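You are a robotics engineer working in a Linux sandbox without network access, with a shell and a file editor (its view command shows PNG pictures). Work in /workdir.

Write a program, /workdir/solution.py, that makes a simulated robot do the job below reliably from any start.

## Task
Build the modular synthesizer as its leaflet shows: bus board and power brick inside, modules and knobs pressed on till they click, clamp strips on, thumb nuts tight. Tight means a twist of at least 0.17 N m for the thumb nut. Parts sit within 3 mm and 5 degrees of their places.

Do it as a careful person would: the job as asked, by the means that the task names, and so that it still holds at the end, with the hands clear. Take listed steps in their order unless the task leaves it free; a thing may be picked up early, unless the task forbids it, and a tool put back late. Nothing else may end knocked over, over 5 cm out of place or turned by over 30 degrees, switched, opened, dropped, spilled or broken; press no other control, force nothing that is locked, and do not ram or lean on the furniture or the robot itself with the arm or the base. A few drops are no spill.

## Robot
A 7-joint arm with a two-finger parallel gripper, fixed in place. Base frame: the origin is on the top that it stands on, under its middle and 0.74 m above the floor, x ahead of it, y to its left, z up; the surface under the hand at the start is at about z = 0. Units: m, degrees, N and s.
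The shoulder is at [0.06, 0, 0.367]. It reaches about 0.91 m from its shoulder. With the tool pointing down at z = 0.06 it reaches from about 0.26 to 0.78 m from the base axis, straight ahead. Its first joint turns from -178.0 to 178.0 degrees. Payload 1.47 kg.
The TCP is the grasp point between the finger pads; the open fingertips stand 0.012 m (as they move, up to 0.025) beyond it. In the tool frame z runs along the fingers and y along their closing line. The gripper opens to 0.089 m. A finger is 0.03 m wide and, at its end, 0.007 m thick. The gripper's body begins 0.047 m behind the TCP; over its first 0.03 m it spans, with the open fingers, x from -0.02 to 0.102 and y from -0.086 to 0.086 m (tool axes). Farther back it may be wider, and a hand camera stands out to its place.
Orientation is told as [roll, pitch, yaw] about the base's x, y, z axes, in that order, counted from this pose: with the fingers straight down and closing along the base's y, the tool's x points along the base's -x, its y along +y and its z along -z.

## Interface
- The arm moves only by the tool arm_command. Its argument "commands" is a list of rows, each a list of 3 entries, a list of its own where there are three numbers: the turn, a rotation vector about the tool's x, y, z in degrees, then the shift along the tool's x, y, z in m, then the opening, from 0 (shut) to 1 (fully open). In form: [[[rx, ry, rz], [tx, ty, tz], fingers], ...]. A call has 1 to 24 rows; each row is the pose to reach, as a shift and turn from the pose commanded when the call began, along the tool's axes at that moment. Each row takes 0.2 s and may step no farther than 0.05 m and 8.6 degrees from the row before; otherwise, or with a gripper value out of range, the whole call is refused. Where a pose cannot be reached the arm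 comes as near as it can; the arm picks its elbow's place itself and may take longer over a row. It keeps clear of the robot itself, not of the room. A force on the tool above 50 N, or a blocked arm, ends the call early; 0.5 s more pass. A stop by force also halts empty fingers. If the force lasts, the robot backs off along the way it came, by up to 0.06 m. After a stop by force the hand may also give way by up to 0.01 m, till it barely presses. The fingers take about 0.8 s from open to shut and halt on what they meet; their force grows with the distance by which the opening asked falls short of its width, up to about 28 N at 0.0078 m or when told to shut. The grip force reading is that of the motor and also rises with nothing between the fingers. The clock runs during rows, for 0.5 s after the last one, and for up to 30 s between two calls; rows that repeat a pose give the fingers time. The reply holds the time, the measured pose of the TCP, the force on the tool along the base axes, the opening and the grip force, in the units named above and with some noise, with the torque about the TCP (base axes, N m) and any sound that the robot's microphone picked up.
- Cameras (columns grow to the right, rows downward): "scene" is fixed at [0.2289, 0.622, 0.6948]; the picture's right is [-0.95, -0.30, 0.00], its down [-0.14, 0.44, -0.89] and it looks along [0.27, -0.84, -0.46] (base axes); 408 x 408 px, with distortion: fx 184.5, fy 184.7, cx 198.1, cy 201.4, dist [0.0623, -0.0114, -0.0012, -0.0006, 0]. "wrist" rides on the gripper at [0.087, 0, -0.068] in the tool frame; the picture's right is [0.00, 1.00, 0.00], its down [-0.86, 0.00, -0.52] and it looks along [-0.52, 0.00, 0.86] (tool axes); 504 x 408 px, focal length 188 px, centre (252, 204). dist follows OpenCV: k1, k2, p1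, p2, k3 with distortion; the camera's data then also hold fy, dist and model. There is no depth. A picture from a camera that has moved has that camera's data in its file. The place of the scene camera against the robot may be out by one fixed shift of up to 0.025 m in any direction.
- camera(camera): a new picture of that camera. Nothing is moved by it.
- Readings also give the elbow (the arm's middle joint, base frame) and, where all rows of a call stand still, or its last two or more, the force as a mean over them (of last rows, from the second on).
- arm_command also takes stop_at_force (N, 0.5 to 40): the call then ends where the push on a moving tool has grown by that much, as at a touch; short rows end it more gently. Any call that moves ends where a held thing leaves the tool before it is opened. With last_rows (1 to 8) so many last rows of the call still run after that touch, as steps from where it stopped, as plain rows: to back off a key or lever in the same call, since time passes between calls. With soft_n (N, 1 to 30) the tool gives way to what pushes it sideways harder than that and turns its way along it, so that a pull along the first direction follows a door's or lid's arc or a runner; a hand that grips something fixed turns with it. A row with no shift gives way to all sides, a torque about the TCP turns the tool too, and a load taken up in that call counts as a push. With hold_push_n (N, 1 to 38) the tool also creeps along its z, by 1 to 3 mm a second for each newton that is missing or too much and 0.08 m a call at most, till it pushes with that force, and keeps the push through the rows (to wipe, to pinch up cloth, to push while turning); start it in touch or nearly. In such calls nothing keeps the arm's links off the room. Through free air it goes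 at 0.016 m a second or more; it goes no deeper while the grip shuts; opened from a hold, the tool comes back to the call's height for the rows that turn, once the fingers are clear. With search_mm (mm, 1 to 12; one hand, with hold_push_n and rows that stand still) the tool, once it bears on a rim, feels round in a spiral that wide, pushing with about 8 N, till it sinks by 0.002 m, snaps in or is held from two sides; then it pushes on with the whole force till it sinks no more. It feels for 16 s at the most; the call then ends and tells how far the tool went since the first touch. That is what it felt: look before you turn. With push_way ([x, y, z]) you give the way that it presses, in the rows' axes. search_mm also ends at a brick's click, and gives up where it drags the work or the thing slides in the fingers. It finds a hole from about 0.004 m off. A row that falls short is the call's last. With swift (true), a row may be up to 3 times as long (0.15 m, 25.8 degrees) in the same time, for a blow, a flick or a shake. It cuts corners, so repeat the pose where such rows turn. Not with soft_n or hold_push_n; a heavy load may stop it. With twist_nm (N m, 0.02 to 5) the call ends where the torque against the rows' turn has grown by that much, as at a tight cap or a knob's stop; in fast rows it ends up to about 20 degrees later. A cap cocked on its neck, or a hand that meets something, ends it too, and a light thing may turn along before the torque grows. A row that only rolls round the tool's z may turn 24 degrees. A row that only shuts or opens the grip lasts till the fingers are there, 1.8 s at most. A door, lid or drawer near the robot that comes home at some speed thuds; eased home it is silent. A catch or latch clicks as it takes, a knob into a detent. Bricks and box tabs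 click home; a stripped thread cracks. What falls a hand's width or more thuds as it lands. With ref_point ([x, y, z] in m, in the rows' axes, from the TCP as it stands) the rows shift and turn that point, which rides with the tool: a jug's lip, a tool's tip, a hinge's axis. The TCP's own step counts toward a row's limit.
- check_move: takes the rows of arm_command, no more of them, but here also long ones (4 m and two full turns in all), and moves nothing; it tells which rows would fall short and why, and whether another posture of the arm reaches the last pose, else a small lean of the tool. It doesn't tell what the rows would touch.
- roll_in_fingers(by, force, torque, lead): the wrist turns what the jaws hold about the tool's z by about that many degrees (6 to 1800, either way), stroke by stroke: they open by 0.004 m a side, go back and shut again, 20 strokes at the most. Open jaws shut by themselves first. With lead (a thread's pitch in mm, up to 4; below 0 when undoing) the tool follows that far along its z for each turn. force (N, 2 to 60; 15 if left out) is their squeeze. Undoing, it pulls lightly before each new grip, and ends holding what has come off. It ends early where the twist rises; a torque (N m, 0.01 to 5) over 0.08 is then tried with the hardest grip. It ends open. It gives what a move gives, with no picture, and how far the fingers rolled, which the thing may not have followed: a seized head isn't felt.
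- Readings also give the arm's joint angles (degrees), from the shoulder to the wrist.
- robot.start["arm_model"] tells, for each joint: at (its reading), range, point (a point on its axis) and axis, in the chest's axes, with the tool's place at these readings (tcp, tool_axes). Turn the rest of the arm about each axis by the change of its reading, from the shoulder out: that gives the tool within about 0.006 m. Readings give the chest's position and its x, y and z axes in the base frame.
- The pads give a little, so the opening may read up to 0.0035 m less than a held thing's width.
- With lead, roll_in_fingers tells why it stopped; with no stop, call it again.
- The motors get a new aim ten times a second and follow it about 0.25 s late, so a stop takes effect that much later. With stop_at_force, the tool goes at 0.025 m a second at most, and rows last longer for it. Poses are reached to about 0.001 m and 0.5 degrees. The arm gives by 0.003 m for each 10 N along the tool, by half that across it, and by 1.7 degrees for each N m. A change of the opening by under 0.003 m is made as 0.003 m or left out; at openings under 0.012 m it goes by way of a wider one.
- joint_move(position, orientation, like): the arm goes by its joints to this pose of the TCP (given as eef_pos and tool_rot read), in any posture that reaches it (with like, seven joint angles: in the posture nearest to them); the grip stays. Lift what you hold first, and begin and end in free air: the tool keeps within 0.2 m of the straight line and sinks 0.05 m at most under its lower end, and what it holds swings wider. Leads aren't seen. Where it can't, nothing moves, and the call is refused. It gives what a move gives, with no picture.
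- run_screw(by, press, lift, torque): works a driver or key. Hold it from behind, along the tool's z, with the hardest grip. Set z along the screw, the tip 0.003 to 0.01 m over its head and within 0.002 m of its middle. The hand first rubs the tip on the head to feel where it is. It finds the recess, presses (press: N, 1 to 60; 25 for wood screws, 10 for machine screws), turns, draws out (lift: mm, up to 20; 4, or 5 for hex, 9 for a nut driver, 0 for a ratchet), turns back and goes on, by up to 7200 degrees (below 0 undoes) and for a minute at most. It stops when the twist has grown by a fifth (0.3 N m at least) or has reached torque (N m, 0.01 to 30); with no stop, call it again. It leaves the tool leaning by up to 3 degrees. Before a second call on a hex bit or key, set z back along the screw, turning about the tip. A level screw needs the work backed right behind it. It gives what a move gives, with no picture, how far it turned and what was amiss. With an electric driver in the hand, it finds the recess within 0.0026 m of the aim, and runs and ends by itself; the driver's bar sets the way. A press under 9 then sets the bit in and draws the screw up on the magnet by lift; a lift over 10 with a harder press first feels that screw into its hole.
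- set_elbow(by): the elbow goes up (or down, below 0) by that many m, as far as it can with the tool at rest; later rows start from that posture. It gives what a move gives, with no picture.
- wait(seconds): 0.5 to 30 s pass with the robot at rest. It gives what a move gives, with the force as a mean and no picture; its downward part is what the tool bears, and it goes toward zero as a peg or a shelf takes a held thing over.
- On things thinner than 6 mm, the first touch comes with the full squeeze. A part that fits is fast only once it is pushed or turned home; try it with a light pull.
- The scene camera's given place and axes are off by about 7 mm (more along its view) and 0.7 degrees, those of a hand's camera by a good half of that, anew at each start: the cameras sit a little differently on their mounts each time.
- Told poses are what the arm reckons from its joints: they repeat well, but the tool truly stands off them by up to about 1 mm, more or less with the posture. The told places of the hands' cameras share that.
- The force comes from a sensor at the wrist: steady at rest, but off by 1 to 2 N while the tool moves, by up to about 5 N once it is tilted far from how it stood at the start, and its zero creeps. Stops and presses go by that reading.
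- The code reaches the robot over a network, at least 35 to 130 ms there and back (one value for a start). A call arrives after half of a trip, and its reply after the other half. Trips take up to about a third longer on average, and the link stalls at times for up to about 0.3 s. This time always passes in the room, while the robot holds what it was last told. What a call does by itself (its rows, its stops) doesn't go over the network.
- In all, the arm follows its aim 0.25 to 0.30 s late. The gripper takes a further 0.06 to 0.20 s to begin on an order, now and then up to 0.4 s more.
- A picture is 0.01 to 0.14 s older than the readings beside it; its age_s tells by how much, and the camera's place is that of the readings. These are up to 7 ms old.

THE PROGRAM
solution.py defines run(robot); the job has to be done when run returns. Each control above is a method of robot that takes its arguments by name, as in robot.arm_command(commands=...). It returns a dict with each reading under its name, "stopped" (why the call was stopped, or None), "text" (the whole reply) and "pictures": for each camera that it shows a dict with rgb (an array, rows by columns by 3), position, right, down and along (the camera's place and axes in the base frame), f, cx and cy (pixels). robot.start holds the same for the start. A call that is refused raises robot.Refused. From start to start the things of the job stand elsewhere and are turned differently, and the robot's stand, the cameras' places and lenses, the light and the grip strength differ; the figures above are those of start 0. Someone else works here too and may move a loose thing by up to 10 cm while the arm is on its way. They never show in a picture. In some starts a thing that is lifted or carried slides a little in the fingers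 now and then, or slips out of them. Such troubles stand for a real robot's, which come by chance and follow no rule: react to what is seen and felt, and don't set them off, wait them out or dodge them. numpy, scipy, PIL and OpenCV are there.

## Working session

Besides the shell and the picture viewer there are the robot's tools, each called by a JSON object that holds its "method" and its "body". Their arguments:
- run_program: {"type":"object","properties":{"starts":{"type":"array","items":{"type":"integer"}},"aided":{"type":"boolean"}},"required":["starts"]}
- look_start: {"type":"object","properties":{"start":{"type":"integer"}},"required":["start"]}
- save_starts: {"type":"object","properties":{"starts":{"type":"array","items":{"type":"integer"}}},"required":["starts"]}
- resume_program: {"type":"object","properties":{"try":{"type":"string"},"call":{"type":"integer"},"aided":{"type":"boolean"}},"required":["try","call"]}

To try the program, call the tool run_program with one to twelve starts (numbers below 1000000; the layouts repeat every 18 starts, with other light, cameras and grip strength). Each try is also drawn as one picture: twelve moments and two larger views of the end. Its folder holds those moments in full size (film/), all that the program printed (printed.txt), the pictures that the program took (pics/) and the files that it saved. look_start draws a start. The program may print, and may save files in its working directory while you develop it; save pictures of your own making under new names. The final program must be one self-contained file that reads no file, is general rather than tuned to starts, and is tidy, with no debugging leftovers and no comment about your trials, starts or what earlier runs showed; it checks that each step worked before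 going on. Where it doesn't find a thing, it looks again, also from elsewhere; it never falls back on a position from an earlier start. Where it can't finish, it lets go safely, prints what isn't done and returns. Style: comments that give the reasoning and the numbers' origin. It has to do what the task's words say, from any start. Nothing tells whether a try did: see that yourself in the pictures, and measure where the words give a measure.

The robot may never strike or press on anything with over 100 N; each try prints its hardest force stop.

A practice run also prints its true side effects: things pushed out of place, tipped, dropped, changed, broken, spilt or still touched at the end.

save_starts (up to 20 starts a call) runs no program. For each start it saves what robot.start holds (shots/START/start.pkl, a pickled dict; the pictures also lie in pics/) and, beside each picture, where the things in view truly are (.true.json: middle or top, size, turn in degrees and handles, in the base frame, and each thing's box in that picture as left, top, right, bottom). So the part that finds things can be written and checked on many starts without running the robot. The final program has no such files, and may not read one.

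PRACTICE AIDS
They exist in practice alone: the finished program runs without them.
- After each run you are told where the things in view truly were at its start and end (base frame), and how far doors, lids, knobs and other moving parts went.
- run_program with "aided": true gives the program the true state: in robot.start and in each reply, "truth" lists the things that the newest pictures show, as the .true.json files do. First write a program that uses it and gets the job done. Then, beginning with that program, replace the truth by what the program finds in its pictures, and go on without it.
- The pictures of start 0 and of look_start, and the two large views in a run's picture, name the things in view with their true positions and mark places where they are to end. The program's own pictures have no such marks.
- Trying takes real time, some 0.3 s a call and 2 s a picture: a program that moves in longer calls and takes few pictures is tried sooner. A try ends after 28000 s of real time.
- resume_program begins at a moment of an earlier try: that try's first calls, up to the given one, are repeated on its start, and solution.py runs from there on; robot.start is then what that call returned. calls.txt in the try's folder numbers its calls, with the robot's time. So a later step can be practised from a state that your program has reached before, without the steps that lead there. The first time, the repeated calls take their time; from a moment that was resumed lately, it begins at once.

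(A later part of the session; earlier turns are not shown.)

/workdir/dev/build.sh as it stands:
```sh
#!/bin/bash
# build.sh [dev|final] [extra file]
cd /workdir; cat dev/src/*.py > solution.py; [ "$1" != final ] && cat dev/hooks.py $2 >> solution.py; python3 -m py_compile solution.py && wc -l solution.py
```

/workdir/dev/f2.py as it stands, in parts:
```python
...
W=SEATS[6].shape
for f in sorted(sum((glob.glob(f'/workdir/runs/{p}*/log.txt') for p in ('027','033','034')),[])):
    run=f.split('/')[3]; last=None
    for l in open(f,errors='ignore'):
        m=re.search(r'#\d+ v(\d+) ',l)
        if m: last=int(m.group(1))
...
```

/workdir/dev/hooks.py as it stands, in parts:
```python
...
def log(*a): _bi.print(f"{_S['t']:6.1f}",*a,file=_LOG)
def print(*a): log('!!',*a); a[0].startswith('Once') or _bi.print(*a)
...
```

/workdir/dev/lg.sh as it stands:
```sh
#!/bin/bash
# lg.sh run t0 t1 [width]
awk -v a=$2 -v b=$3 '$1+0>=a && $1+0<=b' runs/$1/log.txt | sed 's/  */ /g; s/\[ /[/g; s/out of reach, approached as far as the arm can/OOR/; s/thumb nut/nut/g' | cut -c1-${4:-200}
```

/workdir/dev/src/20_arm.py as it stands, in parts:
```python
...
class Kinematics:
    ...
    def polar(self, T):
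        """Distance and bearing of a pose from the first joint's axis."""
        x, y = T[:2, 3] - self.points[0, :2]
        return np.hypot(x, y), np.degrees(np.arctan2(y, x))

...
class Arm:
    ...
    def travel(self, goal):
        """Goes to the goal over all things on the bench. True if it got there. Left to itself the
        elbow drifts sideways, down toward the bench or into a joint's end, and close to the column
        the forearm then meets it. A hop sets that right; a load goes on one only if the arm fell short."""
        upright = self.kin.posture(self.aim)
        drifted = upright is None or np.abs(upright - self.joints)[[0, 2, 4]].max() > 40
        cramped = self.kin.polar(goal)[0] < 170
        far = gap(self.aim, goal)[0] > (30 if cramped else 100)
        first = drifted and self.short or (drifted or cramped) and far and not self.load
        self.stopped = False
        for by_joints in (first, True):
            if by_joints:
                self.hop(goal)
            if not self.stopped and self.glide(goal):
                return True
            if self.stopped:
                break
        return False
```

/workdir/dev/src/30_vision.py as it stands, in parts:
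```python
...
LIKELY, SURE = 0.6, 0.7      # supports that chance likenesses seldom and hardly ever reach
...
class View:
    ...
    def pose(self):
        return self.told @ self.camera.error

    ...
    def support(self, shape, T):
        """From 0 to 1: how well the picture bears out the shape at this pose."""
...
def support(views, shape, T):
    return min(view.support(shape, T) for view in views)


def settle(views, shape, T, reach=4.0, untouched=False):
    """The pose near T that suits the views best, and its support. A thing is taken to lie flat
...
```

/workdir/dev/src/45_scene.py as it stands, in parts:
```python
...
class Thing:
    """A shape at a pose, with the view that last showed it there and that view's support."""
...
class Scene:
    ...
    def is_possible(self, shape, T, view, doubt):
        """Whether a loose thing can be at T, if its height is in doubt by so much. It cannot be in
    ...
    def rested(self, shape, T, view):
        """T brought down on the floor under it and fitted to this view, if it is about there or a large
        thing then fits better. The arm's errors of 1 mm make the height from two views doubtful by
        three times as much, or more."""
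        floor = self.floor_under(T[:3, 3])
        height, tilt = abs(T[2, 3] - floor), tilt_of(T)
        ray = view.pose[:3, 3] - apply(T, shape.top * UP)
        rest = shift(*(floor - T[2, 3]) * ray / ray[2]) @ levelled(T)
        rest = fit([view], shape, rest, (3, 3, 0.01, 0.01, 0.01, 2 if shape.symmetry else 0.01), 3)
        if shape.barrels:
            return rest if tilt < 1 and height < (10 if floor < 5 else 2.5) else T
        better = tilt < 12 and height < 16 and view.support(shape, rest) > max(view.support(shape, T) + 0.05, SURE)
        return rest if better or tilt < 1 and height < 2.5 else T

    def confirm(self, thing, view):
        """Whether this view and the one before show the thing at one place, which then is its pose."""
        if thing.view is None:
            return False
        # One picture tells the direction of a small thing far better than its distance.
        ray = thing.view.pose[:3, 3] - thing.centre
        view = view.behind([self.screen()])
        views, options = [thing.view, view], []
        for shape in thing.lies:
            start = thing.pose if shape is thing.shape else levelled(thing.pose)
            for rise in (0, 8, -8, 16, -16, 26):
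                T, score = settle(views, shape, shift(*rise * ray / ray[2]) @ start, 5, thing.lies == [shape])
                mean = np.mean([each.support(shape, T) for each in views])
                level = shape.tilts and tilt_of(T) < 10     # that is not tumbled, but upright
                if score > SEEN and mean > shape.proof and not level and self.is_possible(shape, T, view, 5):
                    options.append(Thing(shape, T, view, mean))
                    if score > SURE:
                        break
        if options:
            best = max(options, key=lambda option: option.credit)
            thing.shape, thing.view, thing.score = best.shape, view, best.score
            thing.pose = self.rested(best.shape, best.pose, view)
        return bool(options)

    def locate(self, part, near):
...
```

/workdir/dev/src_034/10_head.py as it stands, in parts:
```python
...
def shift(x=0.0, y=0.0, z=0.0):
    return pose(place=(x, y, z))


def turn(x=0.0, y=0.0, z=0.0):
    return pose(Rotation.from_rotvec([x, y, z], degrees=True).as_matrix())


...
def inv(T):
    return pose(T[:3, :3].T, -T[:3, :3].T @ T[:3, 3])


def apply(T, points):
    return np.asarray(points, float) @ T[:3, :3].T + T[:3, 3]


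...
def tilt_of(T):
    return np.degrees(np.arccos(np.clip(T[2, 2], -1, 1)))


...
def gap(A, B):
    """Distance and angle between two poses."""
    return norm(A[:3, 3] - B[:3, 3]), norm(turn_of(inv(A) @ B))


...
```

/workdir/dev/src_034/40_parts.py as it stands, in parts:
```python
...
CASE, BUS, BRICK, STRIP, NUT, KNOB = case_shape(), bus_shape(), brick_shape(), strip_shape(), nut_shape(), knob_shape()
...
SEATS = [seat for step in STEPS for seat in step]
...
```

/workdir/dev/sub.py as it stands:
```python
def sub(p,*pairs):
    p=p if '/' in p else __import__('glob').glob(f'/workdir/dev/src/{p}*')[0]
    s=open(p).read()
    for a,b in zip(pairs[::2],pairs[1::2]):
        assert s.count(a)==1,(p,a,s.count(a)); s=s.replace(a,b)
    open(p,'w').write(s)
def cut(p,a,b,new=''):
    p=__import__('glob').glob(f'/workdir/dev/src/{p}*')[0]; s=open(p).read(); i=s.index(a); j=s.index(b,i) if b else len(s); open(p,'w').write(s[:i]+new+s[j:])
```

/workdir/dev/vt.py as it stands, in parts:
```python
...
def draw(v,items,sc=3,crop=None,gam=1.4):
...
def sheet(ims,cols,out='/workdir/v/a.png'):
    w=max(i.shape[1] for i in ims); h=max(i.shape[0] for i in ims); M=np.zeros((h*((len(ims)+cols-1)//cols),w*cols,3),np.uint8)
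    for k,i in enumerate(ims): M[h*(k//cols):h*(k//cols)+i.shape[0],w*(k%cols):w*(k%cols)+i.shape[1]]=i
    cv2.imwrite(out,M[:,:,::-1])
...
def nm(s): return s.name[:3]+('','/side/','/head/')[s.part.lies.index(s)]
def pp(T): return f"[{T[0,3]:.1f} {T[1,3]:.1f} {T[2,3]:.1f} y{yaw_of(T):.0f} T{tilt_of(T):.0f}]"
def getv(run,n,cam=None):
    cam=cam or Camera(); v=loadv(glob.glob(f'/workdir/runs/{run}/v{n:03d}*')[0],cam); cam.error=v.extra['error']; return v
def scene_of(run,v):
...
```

```bash
cd /workdir; cat > dev/f3.py <<'EOF'
exec(open('/workdir/dev/vt.py').read())
run='038_start139'
V=[getv(run,n) for n in (8,10,11,12)]; C=V[-1].extra['case']
T=[P for n,P in V[2].extra['loose'] if n=='bus board'][0]
ims=[]
for v in V:
    F,s=settle([v],BUS,T,5); print(pp(inv(C)@F),round(s,2),'at T',round(float(v.support(BUS,T)),2),'eye',apply(inv(C),v.pose[:3,3]))
    ims.append(draw(v,[(BUS,T)],3,(760,420)))
sheet(ims,2)
EOF
python3 dev/f3.py; grep -a 'calib\|confirm bus\|note bus\|take bus' runs/038_start139/log.txt | sed 's/  */ /g' | cut -c1-130 | head -48
```

```text
[-21.0 -263.3 10.6 y-2 T25] 0.76 at T 0.77 eye [  -1.24 -286.9   302.62]
[-21.2 -263.3 10.9 y-2 T27] 0.8 at T 0.8 eye [ -20.18 -298.49  158.6 ]
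[-19.7 -263.6 10.4 y-2 T28] 0.72 at T 0.34 eye [ -20.38 -226.36  164.44]
[-19.3 -263.5 10.4 y-2 T27] 0.73 at T 0.22 eye [ -23.01 -230.74  157.17]
 10.5 #4 v2 calibrate
 16.1 #6 v3 calibrate
 20.6 #8 v4 calibrate
 25.9 #10 v5 calibrate
 31.4 #12 v6 calibrate
 31.4 calibrated [-0.2 3.16 -2.91] [-0.01 -0.27 0.88] [474.6 -162.3 -0.0 y134.4]
 69.2 confirm bus True 8 [0.77, 0.8] [-21.2 -263.2 10.9 y-2.3 T27.2] moved [0.3 2.2]
 69.2 take bus tool on part [0.0 1.4 31.6 y90.0 T10.0] open 20 tool [687.3 15.5 39.9 y-137.9 T17.1]
 77.8 confirm bus False 10 [0.8, 0.34] [-21.2 -263.2 10.9 y-2.3 T27.2] moved [0. 0.]
 84.1 confirm bus False 10 [0.8, 0.22] [-21.2 -263.2 10.9 y-2.3 T27.2] moved [0. 0.]
 84.1 note bus0.73[-19.3 -263.5 10.4 y-2.3 T26.9]
 217.6 confirm bus True 29 [0.71, 0.78] [-21.7 -263.6 11.4 y-2.3 T27.5] moved [0.8 0.4]
 217.6 take bus tool on part [0.0 1.4 31.6 y90.0 T10.0] open 20 tool [688.1 15.3 40.3 y-137.8 T17.4]
 226.0 confirm bus False 38 [0.78, 0.31] [-21.7 -263.6 11.4 y-2.3 T27.5] moved [0. 0.]
 361.3 confirm bus True 56 [0.76, 0.79] [-21.8 -263.7 11.2 y-2.3 T27.7] moved [0.6 0.4]
 361.3 take bus tool on part [0.0 2.5 32.8 y90.0 T18.0] open 20 tool [688.0 15.0 41.7 y-137.9 T9.6]
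 369.4 confirm bus False 65 [0.79, 0.25] [-21.8 -263.7 11.2 y-2.3 T27.7] moved [0. 0.]
 495.0 confirm bus True 83 [0.71, 0.78] [-21.6 -263.7 11.2 y-2.3 T27.4] moved [0.7 0.3]
 495.0 take bus tool on part [0.0 2.5 32.8 y90.0 T18.0] open 20 tool [687.8 15.1 41.8 y-137.9 T9.4]
 503.2 confirm bus False 92 [0.78, 0.24] [-21.6 -263.7 11.2 y-2.3 T27.4] moved [0. 0.]
 628.9 confirm bus True 110 [0.77, 0.8] [-21.8 -263.6 11.2 y-2.3 T27.6] moved [0.5 0.3]
 628.9 take bus tool on part [0.0 3.7 33.4 y90.0 T25.0] open 20 tool [687.3 14.5 42.8 y-137.9 T2.6]
 637.3 confirm bus False 119 [0.8, 0.25] [-21.8 -263.6 11.2 y-2.3 T27.6] moved [0. 0.]
 765.5 confirm bus True 137 [0.77, 0.8] [-21.6 -263.7 11.0 y-2.3 T27.8] moved [0.6 0.3]
 765.5 take bus tool on part [0.0 3.7 33.4 y90.0 T25.0] open 20 tool [687.3 14.7 42.6 y-137.9 T2.7]
 773.3 confirm bus False 146 [0.8, 0.26] [-21.6 -263.7 11.0 y-2.3 T27.8] moved [0. 0.]
 895.4 confirm bus True 164 [0.76, 0.82] [-21.9 -263.8 11.4 y-2.3 T27.6] moved [0.6 0.3]
 895.4 take bus tool on part [0.0 5.0 33.5 y90.0 T32.0] open 20 tool [686.7 13.9 43.7 y-137.9 T4.4]
 903.5 confirm bus False 173 [0.82, 0.25] [-21.9 -263.8 11.4 y-2.3 T27.6] moved [0. 0.]
1031.8 confirm bus True 191 [0.73, 0.79] [-21.8 -263.7 11.4 y-2.3 T27.6] moved [0.8 0.4]
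1031.8 take bus tool on part [-0.0 -1.4 31.6 y90.0 T10.0] open 20 tool [688.4 15.4 40.3 y42.2 T17.5]
1034.8 confirm bus True 200 [0.78, 0.64] [-21.4 -263.4 10.9 y177.6 T27.9] moved [0.7 0.4]
```

View /workdir/v/a.png

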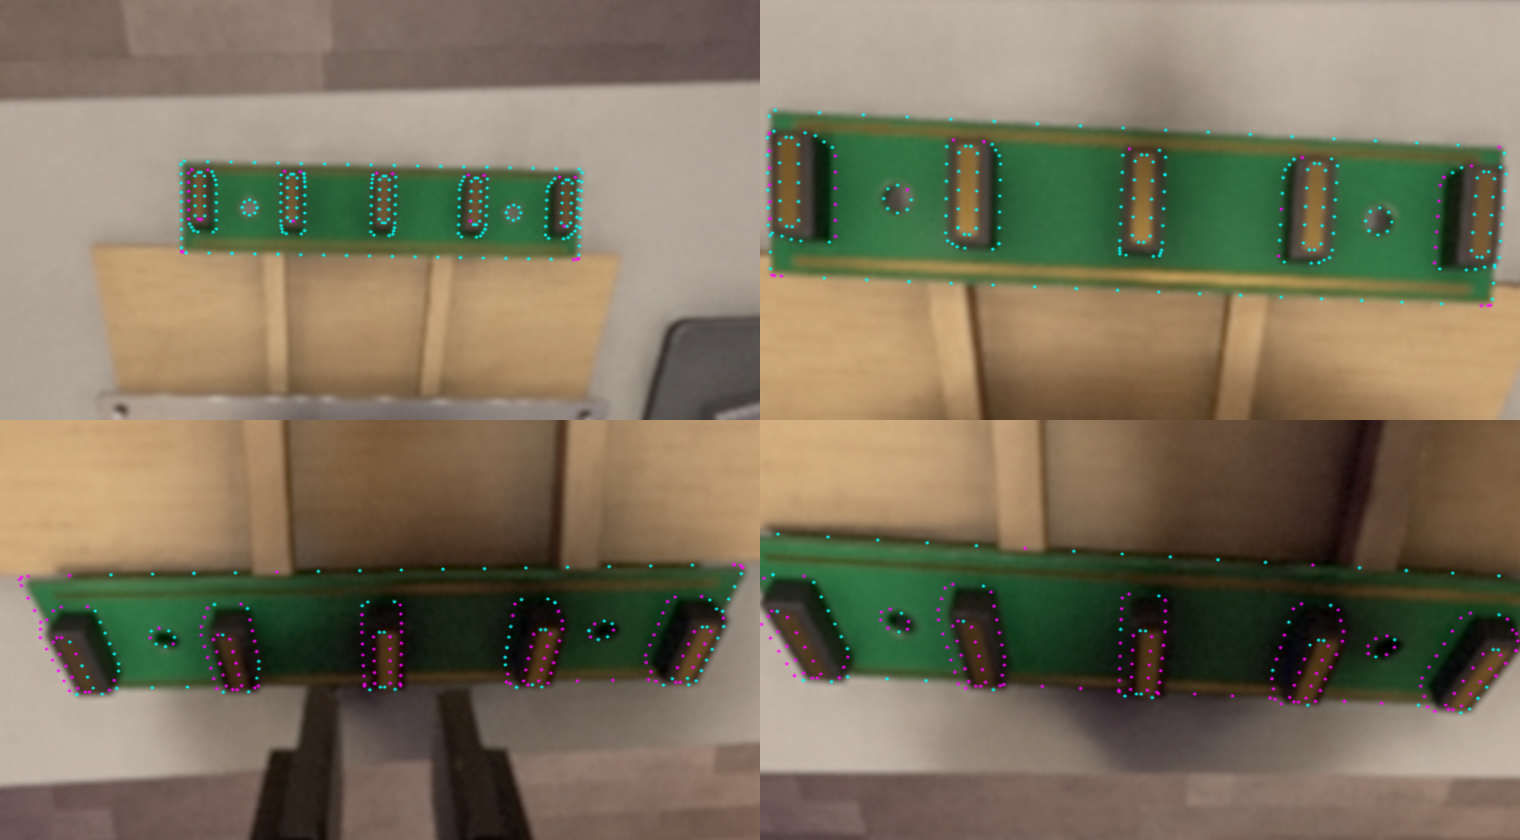

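```bash
cd /workdir; cat > /tmp/e2.py <<'EOF'
exec(open('/workdir/dev/sub.py').read())
sub('45','''                    if score > SURE:
                        break
        if options:''','''                    if score > SURE:
                        break
        if not options:     # the arm's errors may part the two views by 3 mm, too much for a common fit
            T, score = settle([view], thing.shape, thing.pose, 5, thing.lies == [thing.shape])
            distance, angle = gap(T @ shift(z=thing.shape.top), thing.pose @ shift(z=thing.shape.top))
            if score > max(LIKELY, thing.shape.proof) and distance < 4 and angle < 5 and self.is_possible(thing.shape, T, view, 5):
                options.append(Thing(thing.shape, T, view, score))
        if options:''',
'''        height, tilt = abs(T[2, 3] - floor), tilt_of(T)
''','''        height, rise = abs(T[2, 3] - floor), shape.radius * np.radians(tilt_of(T))     # of its middle and its end
''',
'''return rest if tilt < 1 and height''','''return rest if rise < 1 and height''',
'''better = tilt < 12 and height''','''better = tilt_of(T) < 12 and height''',
'''better or tilt < 1 and height < 2.5''','''better or rise < 2.5 and height < 2.5''')
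sub('20','''        cramped = self.kin.polar(goal)[0] < 170
        far = gap(self.aim, goal)[0] > (30 if cramped else 100)
        first = drifted and self.short or (drifted or cramped) and far and not self.load''',
'''        distance = self.kin.polar(goal)[0]
        far = gap(self.aim, goal)[0] > (30 if distance < 280 else 100)
        first = drifted and self.short or (drifted or distance < 170) and far and not self.load''')
EOF
python3 /tmp/e2.py; dev/build.sh dev
cat > dev/f4.py <<'EOF'
exec(open('/workdir/dev/vt.py').read())
import re
by={s.shape.name[:3]:s.shape for s in SEATS}
for f in sorted(sum((glob.glob(f'/workdir/runs/{p}*/log.txt') for p in sys.argv[1:]),[])):
    run=f.split('/')[3]; last=None; k=0
    for l in open(f,errors='ignore'):
        m=re.search(r'#\d+ v(\d+) ',l)
        if m: last=int(m.group(1))
        m=re.search(r'confirm (\w+)(/side/|/head/)? False (\d+) .*\] \[(\S+) (\S+) (\S+) y([-\d.]+)',l)
        if m and k<4:
            k+=1; part=by[m.group(1)]; shape=part.lies[(None,'/side/','/head/').index(m.group(2))]
            a=getv(run,int(m.group(3))); b=getv(run,last,a.camera); C=b.extra['case']; B,sc=scene_of(run,b)
            T=C@shift(*map(float,m.group(4,5,6)))@turn(z=float(m.group(7)))
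            T=min((P for n,P in b.extra['loose'] if n==shape.name),key=lambda P:gap(P,T)[0])
            t=Thing(shape,T,a,.8); sc.loose=[t]; ok=sc.confirm(t,b); F,s=settle([b],shape,T,5,True)
            print(run[:3],run[-3:],nm(shape),b.tag,pp(inv(C)@T),'| now',ok,'single',round(s,2),np.round(gap(F,T),1),pp(inv(C)@t.pose) if ok else '')
EOF
python3 dev/f4.py 033 034 038
```

```text
1930 solution.py
033 111 yel locate [-220.6 9.0 4.5 y0 T0] | now False single 0.04 [1.7 1. ] 
033 112 yel locate [-7.1 -205.7 -5.4 y-91 T9] | now False single 0.48 [1.5 2.7] 
033 112 yel locate [-10.7 -172.4 10.2 y89 T3] | now False single 0.28 [4.  3.5] 
033 117 red take [-303.0 -119.7 5.1 y-2 T0] | now False single 0.3 [4.2 1.1] 
033 117 red locate [-303.0 -119.7 5.1 y-2 T0] | now False single 0.26 [4.5 6.2] 
033 120 kno take [257.1 -85.5 3.0 y-105 T0] | now False single 0.2 [2.9 0. ] 
033 120 kno locate [257.1 -85.5 3.0 y-105 T0] | now False single 0.13 [2.5 0. ] 
033 122 yel locate [-221.3 10.6 5.5 y0 T0] | now False single 0.0 [1.2 0.8] 
034 116 pow take [-218.5 -140.7 2.8 y180 T0] | now False single 0.33 [1.6 0.4] 
034 116 pow locate [-218.5 -140.7 2.8 y180 T0] | now False single 0.17 [9.1 1.7] 
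034 116 kno locate [250.1 0.1 3.5 y-88 T0] | now True single 0.96 [3.4 0. ] [251.1 -3.0 4.9 y-88 T0]
034 118 whi locate [-181.9 200.4 -0.5 y0 T0] | now False single 0.39 [  3.9 178.4] 
034 124 kno locate [208.8 -27.1 2.5 y-134 T0] | now True single 0.97 [1.3 0. ] [208.1 -28.5 3.8 y-134 T0]
034 126 gre locate [-372.3 10.6 4.2 y-0 T0] | now False single 0.17 [3.  1.2] 
034 127 whi locate [-373.1 -132.3 4.2 y-0 T0] | now False single 0.22 [  0.6 179. ] 
034 130 thu locate [161.3 -65.9 5.6 y-90 T20] | now False single 0.79 [ 1.8 19.9] 
034 130 kno take [258.9 -30.8 3.7 y-119 T0] | now False single 0.17 [2.4 0. ] 
034 130 kno locate [259.1 -31.1 3.7 y-119 T0] | now False single 0.04 [2.1 0. ] 
038 136 whi take [-388.1 -109.8 1.2 y-2 T0] | now False single 0.47 [  2.2 180. ] 
038 136 whi locate [-388.1 -109.8 1.2 y-2 T0] | now False single 0.31 [  4.8 179.4] 
038 136 whi locate [-407.2 -114.4 0.9 y-3 T2] | now False single 0.5 [  3.8 179.3] 
038 136 whi locate [-360.2 -117.8 0.7 y174 T3] | now False single 0.46 [  1.7 179.9] 
038 139 bus take [-21.2 -263.2 10.9 y-2 T27] | now True single 0.72 [1.6 0.5] [-19.7 -263.6 10.4 y-2 T28]
038 139 bus locate [-21.2 -263.2 10.9 y-2 T27] | now True single 0.73 [2.  0.3] [-19.3 -263.5 10.4 y-2 T27]
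038 139 bus take [-21.7 -263.6 11.4 y-2 T27] | now True single 0.72 [2.3 0.9] [-19.8 -263.9 10.2 y-2 T27]
038 139 bus take [-21.8 -263.7 11.2 y-2 T28] | now True single 0.69 [2.4 0.7] [-19.6 -263.8 10.3 y-2 T28]
038 140 pow take [-230.4 -172.3 6.2 y43 T0] | now False single 0.15 [4.6 3.2] 
038 140 pow locate [-230.4 -172.3 6.2 y43 T0] | now False single 0.06 [2.5 4.8] 
038 141 blu take [-297.0 11.1 3.6 y0 T0] | now False single 0.05 [  8.7 176.6] 
038 141 blu locate [-297.0 11.1 3.6 y0 T0] | now False single 0.06 [2.  0.8] 
```

```bash
cd /workdir; dev/lg.sh 038_start136 290 350 150 | grep -av 'arm_\|join'; cat dev/d4.py
```

```text
 294.6 === done green module [41. 0. 28.] real 403 cpu 49
 294.6 === install white module [81. 0. 28.] real 403 cpu 49
 297.9 #135 v38 locate
 297.9 confirm whi True 7 [0.59, 0.87] [-388.1 -109.8 1.2 y-2.3] moved [3.1 0. ]
 297.9 take whi tool on part [2.6 -0.0 55.4 y180.0 T18.0] open 32 tool [349.1 -720.2 59.4 y-90.3 T18.0]
 303.3 #137 v39 take
 303.3 confirm whi False 38 [0.87, 0.39] [-388.1 -109.8 1.2 y-2.3] moved [0. 0.]
 303.3 !! Once more: the white module is not where it was.
 307.3 #139 v40 locate
 307.3 confirm whi False 38 [0.87, 0.22] [-388.1 -109.8 1.2 y-2.3] moved [0. 0.]
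 307.3 note whi0.49[-407.2 -114.4 0.9 y-2.9 T2.3]
 311.9 #141 v41 locate
 311.9 confirm whi False 40 [0.49, 0.23] [-407.2 -114.4 0.9 y-2.9 T2.3] moved [0. 0.]
 311.9 note whi0.56[-360.2 -117.8 0.7 y174.1 T2.9]
 315.6 #143 v42 locate
 315.6 confirm whi False 41 [0.56, 0.37] [-360.2 -117.8 0.7 y174.1 T2.9] moved [0. 0.]
 315.6 note whi0.96[-319.2 -113.2 3.0 y-5.4]
 319.4 #145 v43 locate
 319.4 confirm whi True 42 [0.84, 0.86] [-319.1 -113.1 1.5 y-5.6] moved [1.5 0.2]
 319.4 take whi tool on part [0.0 0.0 51.9 y90.0] open 20 tool [349.8 -653.7 55.9 y176.5]
 323.8 #147 v44 take
 323.8 confirm whi True 43 [0.78, 0.81] [-319.3 -113.7 1.5 y-5.4] moved [0.6 0.2]
 332.6 #151 v45 aim_at
 332.6 load white module [0.64, 0.84] [0.42 0.29 -0.53] [-0. -0.34 0.21]
 332.6 case True 0.84 [225.3 -338.9 0.4 y92.2]
 338.4 lowered True off [0.04 0.14 -0.63]
 341.0 #155 v46 bring
 341.0 case True 0.81 [225.1 -338.9 -0.2 y92.1]
 341.0 sits white module True 0.95 [0.4 -0.1 0.6 y0.1]
 344.9 lowered True off [0.44 -0.07 0.29]
 348.0 === done white module [81. 0. 28.] real 509 cpu 62
# d4.py run x y z n... crops round a base-frame place
exec(open('/workdir/dev/vt.py').read())
run=sys.argv[1].replace('_','_start'); p=np.array(sys.argv[2:5],float); ims=[]
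for n in map(int,sys.argv[5:]):
    v=getv(run,n); d=norm(p-v.pose[:3,3]); u=v.project(p)
    if not v.shows(p[None])[0]: continue
    print(n,v.tag,round(d),[(t['tilt'],t['centre']) for t in things(v) if 'centre' in t and norm(np.array(t['centre'])*1000-p)<15],end='; ')
    im=cv2.resize((255*(v.image/255)**(1/1.4)).astype(np.uint8),None,fx=d/40,fy=d/40,interpolation=cv2.INTER_CUBIC)
    ims.append(cv2.getRectSubPix(im,(300,300),tuple(map(float,u*d/40))))
sheet(ims[:15],5)
```

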